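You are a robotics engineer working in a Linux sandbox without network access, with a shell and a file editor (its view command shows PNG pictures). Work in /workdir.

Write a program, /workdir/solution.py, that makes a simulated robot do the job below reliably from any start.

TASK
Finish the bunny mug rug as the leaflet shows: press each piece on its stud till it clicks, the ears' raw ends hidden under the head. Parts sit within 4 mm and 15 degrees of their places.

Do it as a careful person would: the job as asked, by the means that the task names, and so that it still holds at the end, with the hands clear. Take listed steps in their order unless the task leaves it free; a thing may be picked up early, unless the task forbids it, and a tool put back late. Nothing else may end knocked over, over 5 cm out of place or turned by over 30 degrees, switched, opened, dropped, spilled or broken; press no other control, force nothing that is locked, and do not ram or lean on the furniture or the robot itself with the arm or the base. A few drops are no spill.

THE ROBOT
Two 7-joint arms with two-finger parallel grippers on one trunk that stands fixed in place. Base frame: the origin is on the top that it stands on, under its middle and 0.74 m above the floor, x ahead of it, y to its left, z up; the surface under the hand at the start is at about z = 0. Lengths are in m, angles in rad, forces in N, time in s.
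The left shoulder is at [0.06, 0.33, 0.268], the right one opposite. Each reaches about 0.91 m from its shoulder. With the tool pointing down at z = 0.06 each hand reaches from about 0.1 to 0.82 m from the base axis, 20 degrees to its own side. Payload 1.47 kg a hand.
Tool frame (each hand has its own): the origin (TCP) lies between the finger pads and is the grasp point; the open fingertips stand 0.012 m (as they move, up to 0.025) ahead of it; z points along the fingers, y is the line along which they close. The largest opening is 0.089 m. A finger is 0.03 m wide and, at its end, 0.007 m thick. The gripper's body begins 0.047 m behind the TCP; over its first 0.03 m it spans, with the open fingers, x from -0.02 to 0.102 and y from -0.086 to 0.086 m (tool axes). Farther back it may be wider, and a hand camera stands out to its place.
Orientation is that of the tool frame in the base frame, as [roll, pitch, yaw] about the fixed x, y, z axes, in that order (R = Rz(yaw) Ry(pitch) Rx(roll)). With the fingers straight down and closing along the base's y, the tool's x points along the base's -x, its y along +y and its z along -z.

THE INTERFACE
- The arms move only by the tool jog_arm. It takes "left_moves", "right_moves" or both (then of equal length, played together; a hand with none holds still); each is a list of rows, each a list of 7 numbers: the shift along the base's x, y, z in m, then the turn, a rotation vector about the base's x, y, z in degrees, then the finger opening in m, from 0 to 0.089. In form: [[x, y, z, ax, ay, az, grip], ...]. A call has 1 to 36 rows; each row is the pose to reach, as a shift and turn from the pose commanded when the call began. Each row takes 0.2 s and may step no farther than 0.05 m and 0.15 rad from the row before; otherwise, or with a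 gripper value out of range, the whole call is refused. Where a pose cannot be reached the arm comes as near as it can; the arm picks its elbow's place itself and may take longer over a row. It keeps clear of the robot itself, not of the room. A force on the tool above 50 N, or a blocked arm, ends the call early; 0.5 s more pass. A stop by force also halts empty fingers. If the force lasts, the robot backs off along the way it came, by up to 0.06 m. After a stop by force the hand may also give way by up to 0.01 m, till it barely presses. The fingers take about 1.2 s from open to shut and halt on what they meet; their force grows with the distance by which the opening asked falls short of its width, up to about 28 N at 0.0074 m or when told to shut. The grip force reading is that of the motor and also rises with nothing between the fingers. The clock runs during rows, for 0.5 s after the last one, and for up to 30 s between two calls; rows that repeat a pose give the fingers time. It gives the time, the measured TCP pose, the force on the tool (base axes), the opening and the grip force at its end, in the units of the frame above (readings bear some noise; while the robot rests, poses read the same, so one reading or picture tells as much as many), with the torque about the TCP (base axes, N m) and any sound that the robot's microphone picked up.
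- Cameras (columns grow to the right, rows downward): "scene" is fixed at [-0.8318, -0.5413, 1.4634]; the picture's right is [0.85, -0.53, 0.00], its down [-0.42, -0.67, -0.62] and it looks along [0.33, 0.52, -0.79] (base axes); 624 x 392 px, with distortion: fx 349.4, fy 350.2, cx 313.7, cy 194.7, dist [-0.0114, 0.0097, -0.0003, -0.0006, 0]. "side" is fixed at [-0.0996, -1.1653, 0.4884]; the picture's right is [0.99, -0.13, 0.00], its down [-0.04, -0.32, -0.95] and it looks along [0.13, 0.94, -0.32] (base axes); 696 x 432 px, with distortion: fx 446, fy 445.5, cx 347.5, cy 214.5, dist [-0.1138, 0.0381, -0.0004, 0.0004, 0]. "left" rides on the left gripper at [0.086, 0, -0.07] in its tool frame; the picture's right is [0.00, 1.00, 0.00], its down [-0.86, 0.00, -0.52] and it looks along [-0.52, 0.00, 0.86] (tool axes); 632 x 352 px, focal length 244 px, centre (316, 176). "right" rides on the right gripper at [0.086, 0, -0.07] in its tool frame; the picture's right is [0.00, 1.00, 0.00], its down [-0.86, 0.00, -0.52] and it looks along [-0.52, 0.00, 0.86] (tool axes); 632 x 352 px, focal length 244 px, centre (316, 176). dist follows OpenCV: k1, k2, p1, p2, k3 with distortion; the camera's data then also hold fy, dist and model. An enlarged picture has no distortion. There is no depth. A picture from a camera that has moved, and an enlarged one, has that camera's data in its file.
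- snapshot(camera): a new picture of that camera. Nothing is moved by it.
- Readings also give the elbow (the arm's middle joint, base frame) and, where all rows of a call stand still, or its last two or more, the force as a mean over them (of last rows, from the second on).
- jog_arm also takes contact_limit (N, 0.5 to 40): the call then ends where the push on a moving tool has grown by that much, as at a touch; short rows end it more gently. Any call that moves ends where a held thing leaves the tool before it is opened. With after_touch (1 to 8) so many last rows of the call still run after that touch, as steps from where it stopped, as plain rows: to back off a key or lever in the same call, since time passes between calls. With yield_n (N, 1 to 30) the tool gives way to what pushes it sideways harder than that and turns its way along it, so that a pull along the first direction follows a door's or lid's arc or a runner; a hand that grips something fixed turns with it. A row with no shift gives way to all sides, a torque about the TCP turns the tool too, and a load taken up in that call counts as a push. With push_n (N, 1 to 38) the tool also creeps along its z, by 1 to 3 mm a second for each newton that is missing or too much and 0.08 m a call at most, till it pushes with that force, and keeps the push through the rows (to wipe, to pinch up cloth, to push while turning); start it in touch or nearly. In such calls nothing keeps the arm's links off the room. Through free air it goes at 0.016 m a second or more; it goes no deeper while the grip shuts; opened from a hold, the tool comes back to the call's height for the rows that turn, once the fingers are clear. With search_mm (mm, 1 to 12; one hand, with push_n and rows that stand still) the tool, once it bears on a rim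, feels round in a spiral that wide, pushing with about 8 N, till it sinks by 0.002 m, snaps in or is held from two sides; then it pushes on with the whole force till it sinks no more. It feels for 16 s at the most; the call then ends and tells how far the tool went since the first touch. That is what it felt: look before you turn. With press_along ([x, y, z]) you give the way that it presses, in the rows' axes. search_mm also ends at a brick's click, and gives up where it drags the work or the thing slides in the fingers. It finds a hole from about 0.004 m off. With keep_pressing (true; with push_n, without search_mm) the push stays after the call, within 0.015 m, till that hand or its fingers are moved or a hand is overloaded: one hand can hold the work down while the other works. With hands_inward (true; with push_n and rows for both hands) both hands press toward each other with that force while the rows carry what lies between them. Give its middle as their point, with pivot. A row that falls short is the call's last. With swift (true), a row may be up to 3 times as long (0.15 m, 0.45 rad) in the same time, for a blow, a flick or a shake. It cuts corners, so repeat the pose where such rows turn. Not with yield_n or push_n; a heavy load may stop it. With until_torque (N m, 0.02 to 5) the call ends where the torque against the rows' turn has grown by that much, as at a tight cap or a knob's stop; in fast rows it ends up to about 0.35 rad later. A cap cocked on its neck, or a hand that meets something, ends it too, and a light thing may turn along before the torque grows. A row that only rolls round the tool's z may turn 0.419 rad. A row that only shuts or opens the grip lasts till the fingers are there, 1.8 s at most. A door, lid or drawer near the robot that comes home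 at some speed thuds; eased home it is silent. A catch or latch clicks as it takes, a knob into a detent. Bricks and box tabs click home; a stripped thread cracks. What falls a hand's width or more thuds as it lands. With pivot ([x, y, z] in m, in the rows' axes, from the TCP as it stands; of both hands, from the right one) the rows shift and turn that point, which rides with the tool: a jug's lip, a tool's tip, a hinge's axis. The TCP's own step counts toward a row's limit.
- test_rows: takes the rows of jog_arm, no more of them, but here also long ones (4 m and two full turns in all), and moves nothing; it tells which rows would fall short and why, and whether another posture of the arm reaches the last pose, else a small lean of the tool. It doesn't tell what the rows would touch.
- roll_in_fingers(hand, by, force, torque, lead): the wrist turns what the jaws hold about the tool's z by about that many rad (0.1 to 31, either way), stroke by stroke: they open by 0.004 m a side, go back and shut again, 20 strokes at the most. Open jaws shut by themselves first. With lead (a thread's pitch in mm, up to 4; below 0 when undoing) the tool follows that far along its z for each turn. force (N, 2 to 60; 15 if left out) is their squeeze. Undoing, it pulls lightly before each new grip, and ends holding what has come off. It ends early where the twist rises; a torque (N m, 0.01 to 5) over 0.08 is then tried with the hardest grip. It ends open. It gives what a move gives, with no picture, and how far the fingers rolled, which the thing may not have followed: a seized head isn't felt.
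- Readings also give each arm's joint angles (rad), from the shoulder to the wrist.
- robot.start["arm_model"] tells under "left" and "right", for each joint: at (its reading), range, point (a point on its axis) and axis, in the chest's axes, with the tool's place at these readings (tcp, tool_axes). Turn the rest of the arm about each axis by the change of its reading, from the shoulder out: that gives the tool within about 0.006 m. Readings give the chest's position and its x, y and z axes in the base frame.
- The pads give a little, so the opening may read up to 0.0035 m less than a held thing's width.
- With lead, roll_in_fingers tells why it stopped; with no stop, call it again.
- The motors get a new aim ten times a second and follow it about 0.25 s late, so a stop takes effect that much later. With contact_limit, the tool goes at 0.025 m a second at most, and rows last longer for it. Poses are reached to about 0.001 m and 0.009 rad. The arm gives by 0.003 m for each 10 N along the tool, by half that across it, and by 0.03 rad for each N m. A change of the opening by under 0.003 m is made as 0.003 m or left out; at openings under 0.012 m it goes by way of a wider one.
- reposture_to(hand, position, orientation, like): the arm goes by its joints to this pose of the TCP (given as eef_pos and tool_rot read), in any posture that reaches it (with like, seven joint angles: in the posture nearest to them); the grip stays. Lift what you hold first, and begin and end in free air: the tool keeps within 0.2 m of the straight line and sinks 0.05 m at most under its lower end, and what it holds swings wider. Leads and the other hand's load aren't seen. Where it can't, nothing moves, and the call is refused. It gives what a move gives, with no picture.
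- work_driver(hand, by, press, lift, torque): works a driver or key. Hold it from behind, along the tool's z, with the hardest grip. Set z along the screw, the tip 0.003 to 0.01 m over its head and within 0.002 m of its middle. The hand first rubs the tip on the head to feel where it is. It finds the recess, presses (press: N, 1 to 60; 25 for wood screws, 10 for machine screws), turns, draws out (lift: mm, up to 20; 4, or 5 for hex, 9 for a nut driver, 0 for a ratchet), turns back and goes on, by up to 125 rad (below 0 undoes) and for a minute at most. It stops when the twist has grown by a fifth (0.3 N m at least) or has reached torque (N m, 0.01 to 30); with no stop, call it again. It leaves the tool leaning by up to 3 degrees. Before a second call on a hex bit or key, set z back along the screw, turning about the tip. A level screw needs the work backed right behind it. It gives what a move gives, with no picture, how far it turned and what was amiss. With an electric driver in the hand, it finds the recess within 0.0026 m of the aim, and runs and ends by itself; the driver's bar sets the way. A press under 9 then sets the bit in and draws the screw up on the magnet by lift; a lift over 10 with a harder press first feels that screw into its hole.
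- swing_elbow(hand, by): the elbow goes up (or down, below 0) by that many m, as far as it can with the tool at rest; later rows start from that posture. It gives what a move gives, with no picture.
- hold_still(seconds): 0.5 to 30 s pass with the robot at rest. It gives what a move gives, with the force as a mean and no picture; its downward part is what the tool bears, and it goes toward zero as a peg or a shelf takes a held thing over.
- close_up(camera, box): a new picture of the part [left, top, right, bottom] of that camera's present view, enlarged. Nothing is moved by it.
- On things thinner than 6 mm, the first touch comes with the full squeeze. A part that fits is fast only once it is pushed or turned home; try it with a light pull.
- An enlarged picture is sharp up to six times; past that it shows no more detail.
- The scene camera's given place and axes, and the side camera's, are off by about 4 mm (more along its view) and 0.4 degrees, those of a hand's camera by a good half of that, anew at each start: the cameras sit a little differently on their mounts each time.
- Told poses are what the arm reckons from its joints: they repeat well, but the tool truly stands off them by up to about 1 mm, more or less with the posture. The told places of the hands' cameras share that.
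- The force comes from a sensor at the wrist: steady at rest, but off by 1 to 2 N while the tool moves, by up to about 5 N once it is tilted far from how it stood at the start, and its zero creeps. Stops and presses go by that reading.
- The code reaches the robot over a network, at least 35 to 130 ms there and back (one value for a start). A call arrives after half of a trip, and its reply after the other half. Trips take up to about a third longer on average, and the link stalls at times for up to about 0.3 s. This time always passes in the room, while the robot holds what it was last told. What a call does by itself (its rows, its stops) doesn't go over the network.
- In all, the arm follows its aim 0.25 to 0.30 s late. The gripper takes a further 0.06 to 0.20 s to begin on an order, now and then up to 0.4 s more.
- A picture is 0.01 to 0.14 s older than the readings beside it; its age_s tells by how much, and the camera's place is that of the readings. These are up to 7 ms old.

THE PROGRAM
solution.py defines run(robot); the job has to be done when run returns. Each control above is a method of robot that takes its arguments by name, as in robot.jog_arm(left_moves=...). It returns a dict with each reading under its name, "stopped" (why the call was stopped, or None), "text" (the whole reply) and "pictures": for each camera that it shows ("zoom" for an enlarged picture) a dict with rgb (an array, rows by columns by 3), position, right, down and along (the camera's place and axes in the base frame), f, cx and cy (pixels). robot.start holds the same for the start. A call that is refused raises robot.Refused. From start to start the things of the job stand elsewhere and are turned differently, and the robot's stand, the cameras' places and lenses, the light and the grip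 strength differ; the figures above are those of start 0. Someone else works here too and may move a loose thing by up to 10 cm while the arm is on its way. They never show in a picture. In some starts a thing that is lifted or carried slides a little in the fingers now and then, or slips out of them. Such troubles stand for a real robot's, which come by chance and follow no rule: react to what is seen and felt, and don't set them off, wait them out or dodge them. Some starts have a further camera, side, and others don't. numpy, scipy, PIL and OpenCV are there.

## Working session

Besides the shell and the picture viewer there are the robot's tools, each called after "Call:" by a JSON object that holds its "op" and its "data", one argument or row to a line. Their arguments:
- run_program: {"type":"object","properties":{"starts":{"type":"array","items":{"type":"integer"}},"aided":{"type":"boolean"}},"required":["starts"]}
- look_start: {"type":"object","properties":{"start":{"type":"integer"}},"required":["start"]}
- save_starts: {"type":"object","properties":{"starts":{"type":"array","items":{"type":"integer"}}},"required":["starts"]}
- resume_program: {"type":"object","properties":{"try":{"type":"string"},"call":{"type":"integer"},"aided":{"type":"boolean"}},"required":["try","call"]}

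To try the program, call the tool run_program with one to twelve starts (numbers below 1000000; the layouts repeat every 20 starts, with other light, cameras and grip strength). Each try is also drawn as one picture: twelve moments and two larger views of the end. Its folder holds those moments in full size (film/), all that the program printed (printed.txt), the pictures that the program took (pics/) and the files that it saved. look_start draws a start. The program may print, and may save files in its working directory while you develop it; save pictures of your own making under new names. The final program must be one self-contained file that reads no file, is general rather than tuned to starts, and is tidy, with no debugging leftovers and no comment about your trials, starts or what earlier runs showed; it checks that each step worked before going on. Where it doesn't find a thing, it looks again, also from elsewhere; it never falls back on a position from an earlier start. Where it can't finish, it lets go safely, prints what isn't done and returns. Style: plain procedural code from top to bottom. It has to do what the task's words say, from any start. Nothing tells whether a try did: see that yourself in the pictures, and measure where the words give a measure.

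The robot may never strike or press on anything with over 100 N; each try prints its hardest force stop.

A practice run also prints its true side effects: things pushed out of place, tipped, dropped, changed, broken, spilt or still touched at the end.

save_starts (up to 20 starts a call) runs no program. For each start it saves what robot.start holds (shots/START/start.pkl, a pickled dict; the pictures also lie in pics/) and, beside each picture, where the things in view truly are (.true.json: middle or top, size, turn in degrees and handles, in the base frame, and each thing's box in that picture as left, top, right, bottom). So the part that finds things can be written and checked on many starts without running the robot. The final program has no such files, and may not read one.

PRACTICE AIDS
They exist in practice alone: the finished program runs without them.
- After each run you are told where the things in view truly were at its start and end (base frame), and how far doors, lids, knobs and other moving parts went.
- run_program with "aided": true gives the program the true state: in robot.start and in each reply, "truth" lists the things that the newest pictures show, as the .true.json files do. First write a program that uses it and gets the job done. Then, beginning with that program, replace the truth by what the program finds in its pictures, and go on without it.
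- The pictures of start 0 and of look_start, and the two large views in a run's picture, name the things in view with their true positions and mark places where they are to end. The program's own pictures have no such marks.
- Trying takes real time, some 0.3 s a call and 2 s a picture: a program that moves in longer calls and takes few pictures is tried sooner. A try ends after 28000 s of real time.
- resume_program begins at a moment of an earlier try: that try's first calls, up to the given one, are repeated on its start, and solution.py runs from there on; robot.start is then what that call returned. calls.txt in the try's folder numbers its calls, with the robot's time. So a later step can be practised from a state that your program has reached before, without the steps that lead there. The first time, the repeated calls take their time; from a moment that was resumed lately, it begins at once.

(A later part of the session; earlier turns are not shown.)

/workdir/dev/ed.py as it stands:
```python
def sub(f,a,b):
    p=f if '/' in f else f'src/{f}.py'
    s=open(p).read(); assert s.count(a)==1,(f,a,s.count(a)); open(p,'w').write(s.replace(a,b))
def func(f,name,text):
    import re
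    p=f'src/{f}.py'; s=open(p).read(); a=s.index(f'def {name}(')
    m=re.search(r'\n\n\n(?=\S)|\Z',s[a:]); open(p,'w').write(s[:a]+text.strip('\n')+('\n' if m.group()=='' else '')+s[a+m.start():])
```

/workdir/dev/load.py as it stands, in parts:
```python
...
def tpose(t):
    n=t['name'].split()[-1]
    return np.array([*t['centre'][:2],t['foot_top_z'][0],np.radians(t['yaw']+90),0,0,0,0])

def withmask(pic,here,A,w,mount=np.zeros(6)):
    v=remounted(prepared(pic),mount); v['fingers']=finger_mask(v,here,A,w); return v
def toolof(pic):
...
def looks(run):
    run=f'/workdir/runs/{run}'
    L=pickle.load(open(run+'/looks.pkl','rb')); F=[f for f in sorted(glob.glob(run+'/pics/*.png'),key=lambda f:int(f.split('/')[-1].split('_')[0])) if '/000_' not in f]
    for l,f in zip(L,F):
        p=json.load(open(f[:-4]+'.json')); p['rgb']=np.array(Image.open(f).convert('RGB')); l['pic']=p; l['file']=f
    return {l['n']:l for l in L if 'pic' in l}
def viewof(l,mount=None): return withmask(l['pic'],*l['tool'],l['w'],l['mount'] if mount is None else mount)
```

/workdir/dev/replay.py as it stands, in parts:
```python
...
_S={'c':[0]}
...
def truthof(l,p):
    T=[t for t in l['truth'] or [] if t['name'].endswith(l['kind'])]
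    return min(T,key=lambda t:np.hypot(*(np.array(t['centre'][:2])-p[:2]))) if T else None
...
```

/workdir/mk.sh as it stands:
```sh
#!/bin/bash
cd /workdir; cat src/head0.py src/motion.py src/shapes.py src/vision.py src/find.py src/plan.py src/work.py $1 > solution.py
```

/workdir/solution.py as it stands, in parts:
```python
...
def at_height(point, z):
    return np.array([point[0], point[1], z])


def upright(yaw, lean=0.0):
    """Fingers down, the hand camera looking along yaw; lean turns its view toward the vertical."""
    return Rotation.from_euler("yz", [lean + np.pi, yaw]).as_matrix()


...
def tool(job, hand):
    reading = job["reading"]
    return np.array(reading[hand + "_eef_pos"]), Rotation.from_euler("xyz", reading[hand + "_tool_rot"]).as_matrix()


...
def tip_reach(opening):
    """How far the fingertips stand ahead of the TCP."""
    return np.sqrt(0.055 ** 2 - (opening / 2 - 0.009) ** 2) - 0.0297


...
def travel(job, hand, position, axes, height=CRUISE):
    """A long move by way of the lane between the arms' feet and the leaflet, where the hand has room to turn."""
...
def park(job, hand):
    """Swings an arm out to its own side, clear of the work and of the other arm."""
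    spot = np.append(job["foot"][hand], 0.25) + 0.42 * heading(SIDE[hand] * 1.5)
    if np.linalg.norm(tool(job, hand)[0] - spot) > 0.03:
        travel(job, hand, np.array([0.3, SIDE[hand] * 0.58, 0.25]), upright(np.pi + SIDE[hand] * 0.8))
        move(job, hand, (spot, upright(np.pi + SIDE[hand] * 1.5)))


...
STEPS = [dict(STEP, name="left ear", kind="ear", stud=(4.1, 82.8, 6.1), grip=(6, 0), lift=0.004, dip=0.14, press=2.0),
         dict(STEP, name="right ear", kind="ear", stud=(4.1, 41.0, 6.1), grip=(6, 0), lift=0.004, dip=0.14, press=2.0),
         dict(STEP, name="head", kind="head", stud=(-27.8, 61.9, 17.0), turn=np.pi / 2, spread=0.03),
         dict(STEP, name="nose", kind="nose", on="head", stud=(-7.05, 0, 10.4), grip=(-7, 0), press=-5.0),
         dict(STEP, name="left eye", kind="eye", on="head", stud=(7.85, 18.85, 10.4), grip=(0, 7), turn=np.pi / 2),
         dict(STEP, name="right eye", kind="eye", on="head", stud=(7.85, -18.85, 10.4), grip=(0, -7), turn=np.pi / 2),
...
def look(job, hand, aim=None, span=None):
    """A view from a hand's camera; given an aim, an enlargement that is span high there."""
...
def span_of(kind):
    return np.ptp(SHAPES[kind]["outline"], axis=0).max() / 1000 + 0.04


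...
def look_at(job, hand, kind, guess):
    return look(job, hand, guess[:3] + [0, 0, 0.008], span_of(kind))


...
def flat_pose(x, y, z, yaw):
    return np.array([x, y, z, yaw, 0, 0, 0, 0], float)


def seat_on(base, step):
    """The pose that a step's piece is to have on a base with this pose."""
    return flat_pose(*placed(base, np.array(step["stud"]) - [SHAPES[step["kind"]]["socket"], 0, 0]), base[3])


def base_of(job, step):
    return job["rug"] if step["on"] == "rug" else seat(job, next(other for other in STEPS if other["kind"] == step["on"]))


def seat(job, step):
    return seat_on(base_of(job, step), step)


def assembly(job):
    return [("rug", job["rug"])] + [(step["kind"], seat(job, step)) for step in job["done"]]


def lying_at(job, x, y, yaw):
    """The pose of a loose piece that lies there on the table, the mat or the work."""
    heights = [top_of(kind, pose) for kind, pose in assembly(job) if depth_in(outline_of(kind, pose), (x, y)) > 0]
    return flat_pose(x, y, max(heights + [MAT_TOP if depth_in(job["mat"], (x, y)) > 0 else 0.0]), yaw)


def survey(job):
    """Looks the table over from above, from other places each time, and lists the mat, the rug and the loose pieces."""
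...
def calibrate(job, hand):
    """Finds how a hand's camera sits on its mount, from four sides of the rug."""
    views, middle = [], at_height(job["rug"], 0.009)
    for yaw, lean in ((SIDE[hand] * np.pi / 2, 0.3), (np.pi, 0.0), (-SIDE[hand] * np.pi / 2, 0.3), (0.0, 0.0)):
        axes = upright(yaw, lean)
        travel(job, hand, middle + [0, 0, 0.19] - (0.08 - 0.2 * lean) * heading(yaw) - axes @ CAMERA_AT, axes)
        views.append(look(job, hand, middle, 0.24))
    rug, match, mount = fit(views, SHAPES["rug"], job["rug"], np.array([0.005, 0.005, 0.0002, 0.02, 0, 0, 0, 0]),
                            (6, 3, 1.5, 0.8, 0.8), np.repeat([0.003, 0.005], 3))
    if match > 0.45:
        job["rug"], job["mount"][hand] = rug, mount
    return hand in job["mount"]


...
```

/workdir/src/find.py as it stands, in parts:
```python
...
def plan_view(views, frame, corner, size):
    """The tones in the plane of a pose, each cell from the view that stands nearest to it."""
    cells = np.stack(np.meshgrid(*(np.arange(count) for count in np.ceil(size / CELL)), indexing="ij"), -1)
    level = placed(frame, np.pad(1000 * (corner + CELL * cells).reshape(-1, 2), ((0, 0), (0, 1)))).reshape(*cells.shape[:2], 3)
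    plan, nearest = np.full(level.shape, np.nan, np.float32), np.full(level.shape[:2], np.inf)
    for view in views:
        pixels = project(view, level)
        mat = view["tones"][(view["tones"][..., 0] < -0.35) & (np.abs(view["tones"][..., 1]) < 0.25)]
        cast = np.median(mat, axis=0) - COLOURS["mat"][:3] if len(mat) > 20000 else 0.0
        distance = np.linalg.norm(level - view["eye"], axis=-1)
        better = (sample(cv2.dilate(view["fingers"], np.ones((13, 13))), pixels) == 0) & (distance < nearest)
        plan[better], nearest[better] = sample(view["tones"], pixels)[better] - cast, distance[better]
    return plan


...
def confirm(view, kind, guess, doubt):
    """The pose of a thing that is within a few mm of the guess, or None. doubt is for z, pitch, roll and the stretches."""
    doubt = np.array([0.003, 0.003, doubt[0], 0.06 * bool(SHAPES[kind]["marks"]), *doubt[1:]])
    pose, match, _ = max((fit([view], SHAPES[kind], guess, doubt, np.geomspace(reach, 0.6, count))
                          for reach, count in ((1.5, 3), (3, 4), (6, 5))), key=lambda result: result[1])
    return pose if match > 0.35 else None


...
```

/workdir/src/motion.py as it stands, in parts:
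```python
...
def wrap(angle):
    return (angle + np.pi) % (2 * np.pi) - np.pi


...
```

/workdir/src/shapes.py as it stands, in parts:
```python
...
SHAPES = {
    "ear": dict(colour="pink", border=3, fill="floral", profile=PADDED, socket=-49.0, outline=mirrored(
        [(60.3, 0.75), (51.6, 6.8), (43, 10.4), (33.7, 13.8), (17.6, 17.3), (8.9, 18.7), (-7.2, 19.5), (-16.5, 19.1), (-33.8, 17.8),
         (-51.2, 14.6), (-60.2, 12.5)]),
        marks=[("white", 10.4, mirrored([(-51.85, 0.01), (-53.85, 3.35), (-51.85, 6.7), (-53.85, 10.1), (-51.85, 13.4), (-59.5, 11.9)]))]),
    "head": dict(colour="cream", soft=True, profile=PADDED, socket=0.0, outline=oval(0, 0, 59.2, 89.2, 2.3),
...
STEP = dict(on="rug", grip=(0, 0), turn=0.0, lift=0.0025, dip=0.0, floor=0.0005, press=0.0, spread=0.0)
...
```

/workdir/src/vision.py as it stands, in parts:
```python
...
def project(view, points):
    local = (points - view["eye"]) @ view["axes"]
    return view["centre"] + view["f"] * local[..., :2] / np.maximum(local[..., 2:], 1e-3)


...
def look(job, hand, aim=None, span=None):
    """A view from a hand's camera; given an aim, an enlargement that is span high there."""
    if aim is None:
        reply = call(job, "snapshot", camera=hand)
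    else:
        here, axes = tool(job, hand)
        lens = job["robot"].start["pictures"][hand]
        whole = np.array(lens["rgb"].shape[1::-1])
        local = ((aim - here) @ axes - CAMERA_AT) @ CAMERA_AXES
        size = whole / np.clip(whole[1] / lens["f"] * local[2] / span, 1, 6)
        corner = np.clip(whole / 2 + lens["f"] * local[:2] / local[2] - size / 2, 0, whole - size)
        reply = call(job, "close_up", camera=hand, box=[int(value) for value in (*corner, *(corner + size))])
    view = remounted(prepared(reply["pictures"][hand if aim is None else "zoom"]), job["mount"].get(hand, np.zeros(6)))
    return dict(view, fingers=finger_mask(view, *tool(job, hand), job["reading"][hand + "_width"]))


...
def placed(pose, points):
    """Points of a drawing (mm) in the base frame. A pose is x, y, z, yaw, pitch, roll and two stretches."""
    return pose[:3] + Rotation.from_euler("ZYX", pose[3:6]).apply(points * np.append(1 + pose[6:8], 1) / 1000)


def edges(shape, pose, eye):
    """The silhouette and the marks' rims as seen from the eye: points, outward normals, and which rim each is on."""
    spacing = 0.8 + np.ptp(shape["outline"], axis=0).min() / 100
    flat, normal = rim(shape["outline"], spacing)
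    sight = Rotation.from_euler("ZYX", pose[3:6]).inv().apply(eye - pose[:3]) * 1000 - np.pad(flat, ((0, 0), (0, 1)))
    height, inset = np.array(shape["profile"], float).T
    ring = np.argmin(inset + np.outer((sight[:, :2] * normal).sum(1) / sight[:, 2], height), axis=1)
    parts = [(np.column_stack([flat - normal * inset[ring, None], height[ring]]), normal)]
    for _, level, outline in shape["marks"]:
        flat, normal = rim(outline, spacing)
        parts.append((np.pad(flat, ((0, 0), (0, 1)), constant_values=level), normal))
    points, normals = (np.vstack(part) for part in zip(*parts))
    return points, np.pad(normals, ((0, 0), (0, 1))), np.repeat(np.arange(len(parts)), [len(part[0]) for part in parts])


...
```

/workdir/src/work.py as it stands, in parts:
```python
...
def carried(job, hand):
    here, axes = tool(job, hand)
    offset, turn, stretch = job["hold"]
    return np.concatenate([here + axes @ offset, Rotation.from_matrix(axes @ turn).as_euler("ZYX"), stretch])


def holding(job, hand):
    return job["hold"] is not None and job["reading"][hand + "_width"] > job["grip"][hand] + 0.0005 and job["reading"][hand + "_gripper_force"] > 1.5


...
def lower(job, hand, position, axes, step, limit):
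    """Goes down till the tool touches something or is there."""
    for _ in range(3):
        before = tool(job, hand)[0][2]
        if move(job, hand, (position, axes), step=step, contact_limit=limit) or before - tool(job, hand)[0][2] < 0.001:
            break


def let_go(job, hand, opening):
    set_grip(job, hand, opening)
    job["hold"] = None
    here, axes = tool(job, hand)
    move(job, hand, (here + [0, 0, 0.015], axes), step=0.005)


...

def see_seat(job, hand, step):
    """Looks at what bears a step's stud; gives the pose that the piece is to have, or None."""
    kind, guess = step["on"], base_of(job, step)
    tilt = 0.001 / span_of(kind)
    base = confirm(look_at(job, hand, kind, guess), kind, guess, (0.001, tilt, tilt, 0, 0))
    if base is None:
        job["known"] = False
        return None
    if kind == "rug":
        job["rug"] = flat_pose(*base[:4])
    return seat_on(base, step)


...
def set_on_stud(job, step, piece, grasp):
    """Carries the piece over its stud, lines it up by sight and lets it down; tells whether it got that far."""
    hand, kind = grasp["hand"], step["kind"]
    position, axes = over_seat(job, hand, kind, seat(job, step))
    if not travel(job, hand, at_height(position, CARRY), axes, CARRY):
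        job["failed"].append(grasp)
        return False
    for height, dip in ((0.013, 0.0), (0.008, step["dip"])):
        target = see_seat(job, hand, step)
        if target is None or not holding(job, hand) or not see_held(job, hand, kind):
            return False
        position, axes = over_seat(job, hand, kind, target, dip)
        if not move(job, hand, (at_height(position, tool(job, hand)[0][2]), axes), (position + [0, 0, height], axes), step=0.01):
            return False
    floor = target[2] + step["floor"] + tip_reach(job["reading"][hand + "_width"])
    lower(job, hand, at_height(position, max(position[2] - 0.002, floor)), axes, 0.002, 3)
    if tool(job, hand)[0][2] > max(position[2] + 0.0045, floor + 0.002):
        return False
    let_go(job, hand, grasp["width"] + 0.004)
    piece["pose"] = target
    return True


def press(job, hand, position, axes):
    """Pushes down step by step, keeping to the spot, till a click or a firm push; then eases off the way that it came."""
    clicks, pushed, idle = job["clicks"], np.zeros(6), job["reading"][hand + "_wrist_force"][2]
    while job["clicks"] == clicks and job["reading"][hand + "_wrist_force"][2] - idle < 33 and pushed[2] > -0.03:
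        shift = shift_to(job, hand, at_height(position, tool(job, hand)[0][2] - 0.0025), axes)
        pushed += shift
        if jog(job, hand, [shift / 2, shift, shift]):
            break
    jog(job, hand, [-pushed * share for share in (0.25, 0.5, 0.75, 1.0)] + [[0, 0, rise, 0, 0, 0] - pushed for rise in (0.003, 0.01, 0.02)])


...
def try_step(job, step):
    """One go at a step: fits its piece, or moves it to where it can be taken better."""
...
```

```bash
cd /workdir && sed -i 's/"fingers"\]/"hidden"]/g; s/dict(view, fingers=/dict(view, hidden=/' src/vision.py src/find.py && sed -i "s/v\['fingers'\]/v['hidden']/" dev/load.py && python3 - <<'E'
exec(open('dev/ed.py').read())
sub('vision','''def edges(shape, pose, eye):''','''def covered(view, things):
    """The view with what these things hide masked out."""
    mask = view["hidden"].copy()
    for kind, pose in things:
        body = np.vstack([np.pad(SHAPES[kind]["outline"], ((0, 0), (0, 1)), constant_values=z) for z in (0, 11)])
        cv2.fillConvexPoly(mask, cv2.convexHull(project(view, placed(pose, body)).astype(np.int32)), 1)
    return dict(view, hidden=mask)


def edges(shape, pose, eye):''')
E
cat > dev/t30.py <<'E'
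exec(open('/workdir/dev/replay.py').read().split("if __name__")[0])
from collections import defaultdict
R=defaultdict(list)
for run in sys.argv[1].split(','):
  for n,l in looks(run).items():
    if l.get('kind') not in('rug','head') or l['doubt'][0]!=0.001 or l.get('coarse'): continue
    t=truthof(l,l['guess'])
    if t is None: continue
    T=[(q['name'].split()[-1],tpose(q)) for q in l['truth'] if q['name'].split()[-1] in SHAPES and q['foot_top_z'][0]>(0.007 if l['kind']=='rug' else 0.026) and q['name'].split()[-1] not in ('rug',l['kind'])]
    v=viewof(l); out=[]
    for vv in (v,covered(v,T)):
        _S['f']=None; confirm(vv,l['kind'],l['guess'],l['doubt']); f=_S['f']
        e=f[0]-tpose(t); out+=[f[1]*100,*(e[:3]*1000),np.degrees(wrap(e[3]))]
    R[run,l['kind']].append(out)
for k,v in R.items():
    v=np.array(v); print(k,len(v),'min',v[:,[0,5]].min(0).round(),'med',np.median(v[:,[0,5]],0).round(),'sd',v[:,1:5].std(0),v[:,6:].std(0),'maxdiff',np.abs(v[:,1:5]-v[:,6:]).max(0))
E
python3 dev/t30.py 022_start2,022_start3,022_start4,022_start5
```

```text
('022_start2', 'rug') 22 min [46. 81.] med [63. 91.] sd [0.67 0.95 0.28 0.32] [0.66 0.95 0.28 0.32] maxdiff [0.08 0.04 0.04 0.03]
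('022_start2', 'head') 8 min [60. 71.] med [70. 76.] sd [0.33 0.29 0.3  0.07] [0.26 0.33 0.28 0.3 ] maxdiff [0.24 0.16 0.29 0.7 ]
('022_start3', 'rug') 22 min [48. 76.] med [71. 91.] sd [0.49 0.59 0.22 0.29] [0.49 0.6  0.23 0.29] maxdiff [0.02 0.04 0.03 0.02]
('022_start3', 'head') 10 min [65. 79.] med [74. 84.] sd [0.43 0.32 0.22 0.13] [0.43 0.33 0.19 0.09] maxdiff [0.08 0.07 0.1  0.23]
('022_start4', 'rug') 23 min [45. 83.] med [65. 91.] sd [0.41 0.63 0.19 0.24] [0.41 0.63 0.19 0.24] maxdiff [0.09 0.07 0.06 0.03]
('022_start4', 'head') 9 min [68. 71.] med [70. 79.] sd [0.29 0.45 0.36 0.11] [0.29 0.44 0.36 0.14] maxdiff [0.01 0.01 0.02 0.06]
('022_start5', 'rug') 23 min [47. 86.] med [61. 92.] sd [0.76 0.7  0.24 0.25] [0.76 0.7  0.24 0.25] maxdiff [0.03 0.05 0.04 0.04]
('022_start5', 'head') 9 min [70. 78.] med [73. 82.] sd [0.23 0.53 0.24 0.12] [0.23 0.53 0.24 0.12] maxdiff [0.02 0.02 0.02 0.14]
```

```bash
cd /workdir && python3 - <<'E'
exec(open('dev/ed.py').read())
open('src/head0.py','w').write('''"""Finishes the bunny mug rug in the leaflet's order.

The hand cameras find the rug and the loose pieces by their colours and outlines. Each piece is taken up, lined up over
its stud by sight, let down, looked at again, and pressed with the fingertips till it clicks. A piece that lies
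awkwardly or slides in the fingers is first laid on free mat; one that isn't where it was is searched for anew.
"""
from contextlib import suppress
from itertools import product

import cv2
import numpy as np
from scipy.optimize import least_squares
from scipy.spatial.transform import Rotation

SIDE = {"left": 1, "right": -1}
WIDEST = 0.089                                          # the fingers' largest opening
SQUEEZE = 0.010                                         # how far under a piece's width they shut
CRUISE, HOVER, CARRY = 0.11, 0.09, 0.075                # the TCP's height for long moves, for looking and for carrying
FIRM_PUSH = 33                                          # N
TRIES = 12                                              # goes at one step
MAT_TOP = 0.003
FIELD = np.array([0.06, -0.76]), np.array([0.62, 1.42])  # corner and size of the part of the table that is searched
CELL = 0.0015
CAMERA_AT = np.array([0.086, 0.0, -0.07])               # a hand's camera in its tool frame
CAMERA_AXES = np.array([[0, 1, 0], [-0.8567, 0, -0.5158], [-0.5158, 0, 0.8567]]).T


''')
sub('find','''def lying_at(job''','''def lying_on(job, kind):
    """The pieces that have been fitted after the thing of that kind."""
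    things = assembly(job)
    return things[[other for other, _ in things].index(kind) + 1:]


def lying_at(job''')
sub('find','views.append(look(job, hand, middle, 0.24))','views.append(covered(look(job, hand, middle, 0.24), lying_on(job, "rug")))')
func('work','see_seat','''
def see_seat(job, hand, step, pose):
    """Looks past a step's piece, which has this pose, at what bears its stud; gives the pose that it is to have, or None."""
    kind, guess = step["on"], base_of(job, step)
    view = covered(look_at(job, hand, kind, guess), lying_on(job, kind) + [(step["kind"], pose)])
    tilt = 0.001 / span_of(kind)
    base = confirm(view, kind, guess, (0.001, tilt, tilt, 0, 0))
    if base is None:
        job["known"] = False
        return None
    if kind == "rug":
        job["rug"] = flat_pose(*base[:4])
    return seat_on(base, step)
''')
sub('work','''        target = see_seat(job, hand, step)
        if target is None or not holding''','''        target = see_seat(job, hand, step, carried(job, hand))
        if target is None or not holding''')
sub('work','''    target = see_seat(job, hand, step)
    pose = confirm''','''    target = see_seat(job, hand, step, piece["pose"])
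    pose = confirm''')
sub('work','- idle < 33','- idle < FIRM_PUSH')
func('work','run','''
def do_step(job, step):
    """Tries a step till its piece has clicked, looking the table over whenever something isn't where it was."""
    for _ in range(TRIES):
        job["hold"] = None
        if not job["known"]:
            survey(job)
        if job["known"]:
            try_step(job, step)
        if step in job["done"]:
            return True
    return False


def inspect(job):
    """Looks at the finished work from above; gives the names of the pieces that aren't seen in their places."""
    hand, amiss = job["hand"], []
    axes = upright(SIDE[hand] * np.pi / 2, 0.35)
    job["grip"][hand] = WIDEST
    travel(job, hand, seat(job, STEPS[2])[:3] + [0, 0, 0.17] - axes @ CAMERA_AT, axes)
    view = covered(look_at(job, hand, "rug", job["rug"]), lying_on(job, "rug"))
    rug = confirm(view, "rug", job["rug"], (0.001, 0, 0, 0, 0))
    if rug is None:
        return ["rug"]
    job["rug"] = rug
    for step in STEPS:
        kind, target = step["kind"], seat(job, step)
        higher = [(other, pose) for other, pose in assembly(job) if pose[2] > target[2] + 0.005]
        pose = confirm(covered(look_at(job, hand, kind, target), higher), kind, target, (0.0005, 0.02, 0.02, 0, 0))
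        if pose is None or np.linalg.norm((pose - target)[:3]) > 0.004 or abs(wrap(pose[3] - target[3])) > np.radians(15):
            amiss.append(step["name"])
    return amiss


def clear_off(job):
    """Sets down whatever is still in the fingers and takes the hand away from the work."""
    hand = job["hand"]
    if holding(job, hand):
        here, axes = tool(job, hand)
        lower(job, hand, at_height(here, tip_reach(0)), axes, 0.004, 3)
        let_go(job, hand, job["grip"][hand] + 2 * SQUEEZE)
    park(job, hand)


def run(robot):
    job = dict(robot=robot, reading=robot.start, hand="left", grip=dict.fromkeys(SIDE, WIDEST), hold=None, clicks=0,
               foot={hand: np.array(robot.start["arm_model"][hand]["point"][0][:2]) for hand in SIDE}, mount={},
               leaflet=0.5, known=False, surveys=0, loose=[], done=[], failed=[], mistaken=[])
    try:
        if all(do_step(job, step) for step in STEPS):
            amiss = inspect(job)
            print("Every piece has clicked;", "not seen in place: " + ", ".join(amiss) if amiss else "all are in place.")
    except robot.Refused as refusal:
        print("The robot refused a call:", refusal)
    with suppress(robot.Refused):
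        clear_off(job)
    if len(job["done"]) < len(STEPS):
        print("Not done:", ", ".join(step["name"] for step in STEPS if step not in job["done"]))
''')
E
grep -n "^def \|^[A-Z]" src/work.py | tail -8; ./mk.sh dev/tail.py; python3 -c "
import ast;ast.parse(open('/workdir/solution.py').read())"; python3 -m pyflakes solution.py 2>&1 | head -5; awk 'length>120' src/*.py | wc -l
```

```text
127:def set_on_stud(job, step, piece, grasp):
150:def press(job, hand, position, axes):
161:def press_home(job, step, piece, hand):
184:def try_step(job, step):
206:def do_step(job, step):
219:def inspect(job):
239:def clear_off(job):
249:def run(robot):
python3.13: No module named pyflakes
60
```

Call:
{"op": "run_program", "data": {
  "starts": [6,7,8,9],
  "aided": true
}}

```text
start 6: the program ran to its end; ended at 842 s after 548 calls; force stops 0; side effects: none; picture: runs/023_start6/film.png
truly, at the start (base frame, m): padded floral ear middle [0.487, 0.295, 0.008], turned 42.0 degrees; padded floral ear middle [0.514, -0.265, 0.008], turned -22.0 degrees; felt paw middle [0.371, 0.376, 0.008], turned 66.0 degrees; felt paw middle [0.239, -0.258, 0.008], turned 30.0 degrees; dotted bow middle [0.262, 0.328, 0.008], turned 7.0 degrees; felt carrot middle [0.199, -0.095, 0.009], turned 48.0 degrees; felt bunny head middle [0.33, 0.24, 0.01], turned 29.0 degrees; button eye middle [0.224, 0.135, 0.008], turned -47.0 degrees; button eye middle [0.274, -0.198, 0.008], turned -89.0 degrees; bunny mug rug middle [0.387, 0.02, 0.014], turned -90.0 degrees; teal class mat middle [0.382, 0.02, 0.002], turned -90.0 degrees; leaflet middle [0.677, 0.02, 0.133], turned -90.0 degrees
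truly, at the end (base frame, m): padded floral ear middle [0.441, 0.104, 0.015], turned -90.0 degrees; padded floral ear middle [0.442, 0.062, 0.015], turned -90.0 degrees; felt paw middle [0.312, 0.129, 0.015], turned -89.0 degrees; felt paw middle [0.313, 0.037, 0.015], turned -89.0 degrees; dotted bow middle [0.313, 0.083, 0.015], turned -90.0 degrees; felt carrot middle [0.418, 0.009, 0.015], turned -89.0 degrees; felt bunny head middle [0.361, 0.083, 0.028], turned -90.0 degrees; button eye middle [0.369, 0.102, 0.036], turned -138.0 degrees; button eye middle [0.369, 0.064, 0.036], turned -91.0 degrees; button nose middle [0.354, 0.083, 0.036], turned -156.0 degrees; red fabric middle [0.314, -0.523, 0.021], its own corners [[0.376, -0.575, 0.014], [0.322, -0.429, 0.003], [0.314, -0.565, 0.045], [0.292, -0.682, 0.001]], 20% lying open
Every piece has clicked; all are in place.
calls 548 surveys 1 steps 15

start 7: the program ran to its end; ended at 642 s after 423 calls; force stops 0; side effects: none; picture: runs/023_start7/film.png
truly, at the start (base frame, m): padded floral ear middle [0.414, 0.111, 0.008], turned -103.0 degrees; padded floral ear middle [0.167, -0.11, 0.008], turned 132.0 degrees; felt paw middle [0.3, 0.223, 0.008], turned 136.0 degrees; felt paw middle [0.36, -0.512, 0.005], turned 144.0 degrees; dotted bow middle [0.486, 0.209, 0.008], turned 135.0 degrees; felt carrot middle [0.241, -0.461, 0.008], turned -89.0 degrees; felt bunny head middle [0.194, 0.166, 0.01], turned 166.0 degrees; button eye middle [0.458, -0.32, 0.008], turned 128.0 degrees; button eye middle [0.5, -0.186, 0.008], turned -112.0 degrees; button nose middle [0.255, -0.327, 0.008], turned 100.0 degrees; bunny mug rug middle [0.337, -0.08, 0.014], turned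 -90.0 degrees; teal class mat middle [0.332, -0.08, 0.002], turned -90.0 degrees; leaflet middle [0.627, -0.08, 0.133], turned -90.0 degrees
truly, at the end (base frame, m): padded floral ear middle [0.395, 0.005, 0.015], turned -91.0 degrees; padded floral ear middle [0.394, -0.036, 0.015], turned -90.0 degrees; felt paw middle [0.266, 0.031, 0.015], turned -90.0 degrees; felt paw middle [0.265, -0.061, 0.015], turned -91.0 degrees; dotted bow middle [0.265, -0.015, 0.015], turned -90.0 degrees; felt carrot middle [0.371, -0.09, 0.015], turned -90.0 degrees; felt bunny head middle [0.313, -0.015, 0.028], turned -90.0 degrees; button eye middle [0.321, -0.034, 0.036], turned 128.0 degrees; button eye middle [0.322, 0.004, 0.036], turned -113.0 degrees; button nose middle [0.306, -0.015, 0.036], turned 9.0 degrees; red fabric middle [0.264, -0.623, 0.021], its own corners [[0.326, -0.675, 0.014], [0.272, -0.529, 0.003], [0.264, -0.665, 0.045], [0.242, -0.782, 0.001]], 20% lying open
Every piece has clicked; all are in place.
calls 423 surveys 1 steps 12

start 8: the program ran to its end; ended at 830 s after 528 calls; force stops 0; side effects: none; picture: runs/023_start8/film.png
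truly, at the start (base frame, m): padded floral ear middle [0.491, 0.224, 0.008], turned -110.0 degrees; padded floral ear middle [0.379, -0.345, 0.008], turned 60.0 degrees; felt paw middle [0.519, 0.361, 0.008], turned -11.0 degrees; felt paw middle [0.202, -0.186, 0.008], turned -47.0 degrees; dotted bow middle [0.19, 0.246, 0.008], turned 144.0 degrees; felt carrot middle [0.255, -0.355, 0.008], turned 26.0 degrees; felt bunny head middle [0.216, -0.003, 0.01], turned 78.0 degrees; button eye middle [0.23, 0.118, 0.008], turned -23.0 degrees; button eye middle [0.448, -0.273, 0.008], turned 142.0 degrees; button nose middle [0.533, -0.256, 0.008], turned -39.0 degrees; bunny mug rug middle [0.387, 0.02, 0.014], turned -90.0 degrees; teal class mat middle [0.382, 0.02, 0.002], turned -90.0 degrees; leaflet middle [0.677, 0.02, 0.133], turned -90.0 degrees
truly, at the end (base frame, m): padded floral ear middle [0.444, 0.103, 0.015], turned -90.0 degrees; padded floral ear middle [0.443, 0.062, 0.015], turned -89.0 degrees; felt paw middle [0.315, 0.129, 0.015], turned -90.0 degrees; felt paw middle [0.314, 0.037, 0.015], turned -91.0 degrees; dotted bow middle [0.315, 0.083, 0.015], turned -90.0 degrees; felt carrot middle [0.42, 0.009, 0.015], turned -91.0 degrees; felt bunny head middle [0.363, 0.083, 0.028], turned -91.0 degrees; button eye middle [0.371, 0.102, 0.036], turned 63.0 degrees; button eye middle [0.37, 0.064, 0.036], turned 141.0 degrees; button nose middle [0.356, 0.083, 0.036], turned -130.0 degrees; red fabric middle [0.314, -0.523, 0.021], its own corners [[0.376, -0.575, 0.014], [0.322, -0.429, 0.003], [0.314, -0.565, 0.045], [0.292, -0.682, 0.001]], 20% lying open
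Every piece has clicked; all are in place.
calls 528 surveys 1 steps 15

start 9: the program ran to its end; ended at 699 s after 452 calls; force stops 0; side effects: none; picture: runs/023_start9/film.png
truly, at the start (base frame, m): padded floral ear middle [0.424, 0.107, 0.008], turned -72.0 degrees; padded floral ear middle [0.428, -0.387, 0.008], turned 158.0 degrees; felt paw middle [0.523, 0.248, 0.008], turned 67.0 degrees; felt paw middle [0.209, -0.166, 0.008], turned -151.0 degrees; dotted bow middle [0.538, -0.043, 0.008], turned -2.0 degrees; felt carrot middle [0.273, -0.446, 0.008], turned 127.0 degrees; felt bunny head middle [0.427, 0.271, 0.01], turned -153.0 degrees; button eye middle [0.533, -0.101, 0.008], turned 63.0 degrees; button eye middle [0.236, -0.332, 0.008], turned 175.0 degrees; button nose middle [0.265, -0.327, 0.008], turned 91.0 degrees; bunny mug rug middle [0.387, -0.08, 0.014], turned -90.0 degrees; teal class mat middle [0.382, -0.08, 0.002], turned -90.0 degrees; leaflet middle [0.679, -0.071, 0.133], turned -89.0 degrees
truly, at the end (base frame, m): padded floral ear middle [0.442, 0.006, 0.015], turned -91.0 degrees; padded floral ear middle [0.442, -0.035, 0.015], turned -90.0 degrees; felt paw middle [0.313, -0.06, 0.015], turned -88.0 degrees; felt paw middle [0.313, 0.032, 0.015], turned -90.0 degrees; dotted bow middle [0.313, -0.014, 0.015], turned -90.0 degrees; felt carrot middle [0.418, -0.089, 0.015], turned -89.0 degrees; felt bunny head middle [0.361, -0.014, 0.028], turned -91.0 degrees; button eye middle [0.369, 0.004, 0.036], turned 62.0 degrees; button eye middle [0.368, -0.034, 0.036], turned 173.0 degrees; button nose middle [0.354, -0.014, 0.036], turned 179.0 degrees; red fabric middle [0.314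, -0.623, 0.021], its own corners [[0.376, -0.675, 0.014], [0.322, -0.529, 0.003], [0.314, -0.665, 0.045], [0.292, -0.782, 0.001]], 20% lying open
Every piece has clicked; all are in place.
calls 452 surveys 1 steps 12
```

```bash
cd /workdir; ./odd 023_start6 023_start7 023_start8 023_start9; cat > dev/drift.py <<'E'
import pickle,sys,numpy as np,re
np.set_printoptions(suppress=True,linewidth=200,precision=1)
for run in sys.argv[1:]:
    L=pickle.load(open(f'/workdir/runs/{run}/looks.pkl','rb'))
    steps=[(int(l.split()[0]),' '.join(l.split()[2:])) for l in open(f'/workdir/runs/{run}/log.txt') if ' STEP ' in l]
    p0=None; out=[]; last=None
    for l in L:
        T=[t for t in l['truth'] or [] if t['name'].endswith('rug')]
        if not T: continue
        p=np.array([*np.array(T[0]['centre'][:2])*1000,T[0]['yaw']])
        if p0 is None: p0=last=p
        if np.abs(p-last).max()>0.45:
            s=[n for k,n in steps if k<l['n']][-1]; out.append(f"{l['n']}:{s[:9]}:{l.get('kind')}{p-p0}"); last=p
    print(run,' '.join(out))
E
python3 dev/drift.py 023_start6 023_start7 023_start8 023_start9 022_start4 022_start5
```

```text
== 023_start6
[left ear] 63 see ear [-7.4 0.2 -0.2 -0. 0.1 0.1] @ [438 103 46 0] m 77 T(432,104,z46,y0,t0)
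[left ear] 69 put down [453.8 210.8 3. -0.2]
[head] 172 see head [-2.3 0. -0. 0.1 0.2 -0.] @ [357 84 50 0] m 79 T(356,85,z50,y0,t0)
[left eye] 233 ! reposture_to [] [-0.346, -0.644, 0.26, 2.382, 0.154, 1.389, -0.166]
[left paw] 312 see paw [-2. 0.6 -0. -0.2 0. -0.] @ [308 129 48 0] m 77 T(308,127,z47,y0,t1)
[left paw] 318 put down [243.1 165.7 3. -0.3]
[carrot] 395 grasp right SHIFT r0.275 wrist-102 lean-0.00 W24.6
[carrot] 408 put down [228.3 -88.7 3. 137.7]
[carrot] 429 lower left [0.1 0. 6.5] F[-0.5 0.4 1.] w19.2 g13.7
[carrot] 436 put down [528.1 15.9 3. -90.5]
[bow] 489 see bow [-2.2 -0.5 0. 0.1 -0.1 0.1] @ [312 84 44 0] m 95 T(311,84,z44,y0,t0)
[bow] 494 lower left [0.3 -0.1 5.9] F[0. 0.3 0.8] w47.6 g26.0
[bow] 496 put down [243.4 90.4 3. -0.]
== 023_start7
[nose] 168 ! stopped in row 6 (right hand): the force on the tool changed by as much as was asked; the commanded pose now lies on the row's line, as far alon
[left eye] 175 ! reposture_to [] [-0.349, -0.642, 0.264, 2.379, 0.154, 1.393, -0.166]
[left eye] 193 ! stopped in row 6 (right hand): the force on the tool changed by as much as was asked; the commanded pose now lies on the row's line, as far alon
[right eye] 216 ! stopped in row 2 (right hand): the force on the tool changed by as much as was asked; the commanded pose now lies on the row's line, as far alon
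[left paw] 243 see paw [2.1 -3.2 -0. -0.6 -1.4 -0.] @ [301 223 3 -135] m 89 T(302,221,z3,y-134,t0)
[left paw] 250 see paw [1.6 -2.8 -0. 0. -0.2 0.] @ [267 33 46 -2] m 85 T(269,30,z46,y0,t1)
[right paw] 275 grasp right SHIFT r0.351 wrist-94 lean-0.00 W29.8
[right paw] 287 put down [358.5 -429.7 3. -126.]
[right paw] 302 see paw [-1.8 -0.8 -0. 0. -0.1 -0.] @ [262 -60 47 -2] m 89 T(260,-60,z48,y-2,t0)
[carrot] 324 grasp right SHIFT r0.223 wrist37 lean-0.00 W24.6
[carrot] 335 put down [238.4 -429.5 3. 1.6]
[bow] 381 see bow [1.2 -2.6 0. -1. 0.3 -0.] @ [487 207 3 -136] m 72 T(487,207,z3,y-136,t0)
[bow] 388 see bow [1.7 -2.7 -0. -0. -0.2 -0.] @ [265 -15 44 0] m 90 T(267,-18,z44,y1,t0)
== 023_start8
[right ear] 116 see ear [1.1 1.9 -0.2 -0.5 0.1 -0.] @ [439 62 46 0] m 60 T(441,63,z46,y0,t0)
[head] 148 see head [-1.8 0.4 -0. -0. 0.7 0.3] @ [215 -2 3 169] m 75 T(214,-3,z3,y168,t0)
[head] 154 see head [-2.6 1.9 -0. 0. 0.4 0.4] @ [359 82 50 0] m 66 T(357,82,z50,y-1,t0)
[head] 160 put down [357.5 224. 3. -30.2]
[nose] 218 ! stopped in row 3 (right hand): the force on the tool changed by as much as was asked; the commanded pose now lies on the row's line, as far alon
[left paw] 305 see paw [-2. -0.6 -0. -0.1 -0.2 0.] @ [311 129 46 1] m 85 T(309,127,z46,y0,t0)
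[left paw] 312 put down [237.6 133.5 3. 0.7]
[carrot] 390 grasp right SHIFT r0.215 wrist-37 lean-0.00 W19.4
[carrot] 401 put down [267.7 -331.2 3. 115.9]
[carrot] 409 see carrot [-0.4 1.2 -0. -0.5 -0.4 -0.] @ [268 -329 3 120] m 49 T(268,-330,z3,y120,t0)
[bow] 444 grasp left SHIFT r0.151 wrist-3 lean-0.42 W22.2
[bow] 457 put down [237.6 224. 3. -124.9]
[bow] 471 see bow [-1.8 2.3 -0.1 0.1 -0.7 0.] @ [314 84 45 0] m 82 T(312,85,z45,y-1,t1)
[bow] 476 lower left [0.8 -0.4 5.8] F[-0.9 0.2 0.4] w47.7 g23.1
[bow] 478 put down [237.8 88.6 3. -0.1]
== 023_start9
[nose] 191 ! stopped in row 5 (right hand): the force on the tool changed by as much as was asked; the commanded pose now lies on the row's line, as far alon
[right eye] 230 grasp right SHIFT r0.172 wrist1 lean-0.26 W13.5
[right eye] 241 put down [256.2 -352.3 3. -0.5]
[right paw] 315 grasp left SHIFT r0.470 wrist-73 lean-0.00 W33.6
[right paw] 326 put down [526.1 248. 3. 126.6]
[right paw] 341 see paw [-0.6 1.9 -0. -0.1 -0.5 0.] @ [311 -63 47 -1] m 84 T(310,-63,z48,y-1,t0)
023_start6 91:left ear:rug[-1.  0.  0.] 143:right ear:rug[-3. -1.  0.] 162:head:head[-2.  0.  0.] 182:head:rug[-2.  1.  0.] 360:right paw:paw[-1.  1.  0.] 460:carrot:rug[0. 1. 0.] 478:bow:bow[1. 1. 0.] 534:bow:rug[2. 1. 0.]
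023_start7 68:left ear:rug[0. 1. 0.] 83:right ear:ear[1. 1. 0.] 117:head:head[2. 2. 0.] 138:head:rug[2. 1. 0.] 152:nose:nose[2. 2. 0.] 199:right eye:eye[2. 3. 0.] 225:left paw:None[3. 3. 0.] 275:right paw:paw[4. 1. 0.] 312:right paw:rug[3. 2. 0.] 377:bow:bow[4. 3. 0.] 410:bow:rug[4. 2. 0.]
023_start8 74:left ear:rug[-1.  0.  0.] 91:right ear:None[-1. -1.  0.] 126:right ear:rug[0. 0. 0.] 183:head:rug[1. 0. 0.] 224:left eye:eye[1. 1. 0.] 257:right eye:eye[1. 2. 0.] 351:right paw:paw[2. 1. 0.] 372:right paw:rug[1. 1. 0.] 390:carrot:carrot[2. 1. 0.] 425:carrot:rug[1. 1. 0.] 444:bow:bow[2. 2. 0.] 515:bow:rug[3. 1. 0.]
023_start9 69:left ear:rug[-1.  0.  0.] 103:right ear:rug[-2.  0.  0.] 121:head:None[-1.  0.  0.] 156:head:rug[-1. -1.  0.] 175:nose:nose[ 0. -2.  0.] 198:left eye:eye[ 0. -1.  0.] 219:left eye:head[0. 0. 0.] 230:right eye:eye[0. 1. 0.] 315:right paw:paw[0. 2. 0.] 351:right paw:rug[0. 3. 0.] 370:carrot:carrot[1. 3. 0.] 439:bow:rug[2. 4. 0.]
022_start4 69:left ear:rug[-2.  0.  1.] 82:right ear:ear[-1.  0.  1.] 191:head:head[0. 0. 0.] 260:nose:nose[1. 0. 0.] 313:left eye:head[2. 0. 0.] 344:right eye:head[2. 1. 0.] 436:right paw:paw[2. 0. 0.] 457:right paw:rug[1. 0. 0.] 471:carrot:carrot[2. 1. 0.] 509:bow:bow[2. 2. 0.]
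022_start5 86:right ear:None[1. 1. 0.] 135:right ear:rug[-1.  1.  0.] 149:head:head[0. 0. 0.] 207:head:rug[1. 0. 0.] 320:left eye:head[2. 0. 0.] 367:left paw:paw[2. 1. 0.] 405:right paw:paw[2. 2. 0.] 427:right paw:rug[1. 2. 0.] 443:carrot:carrot[ 1.  2. -1.] 491:carrot:rug[3. 2. 0.]
```

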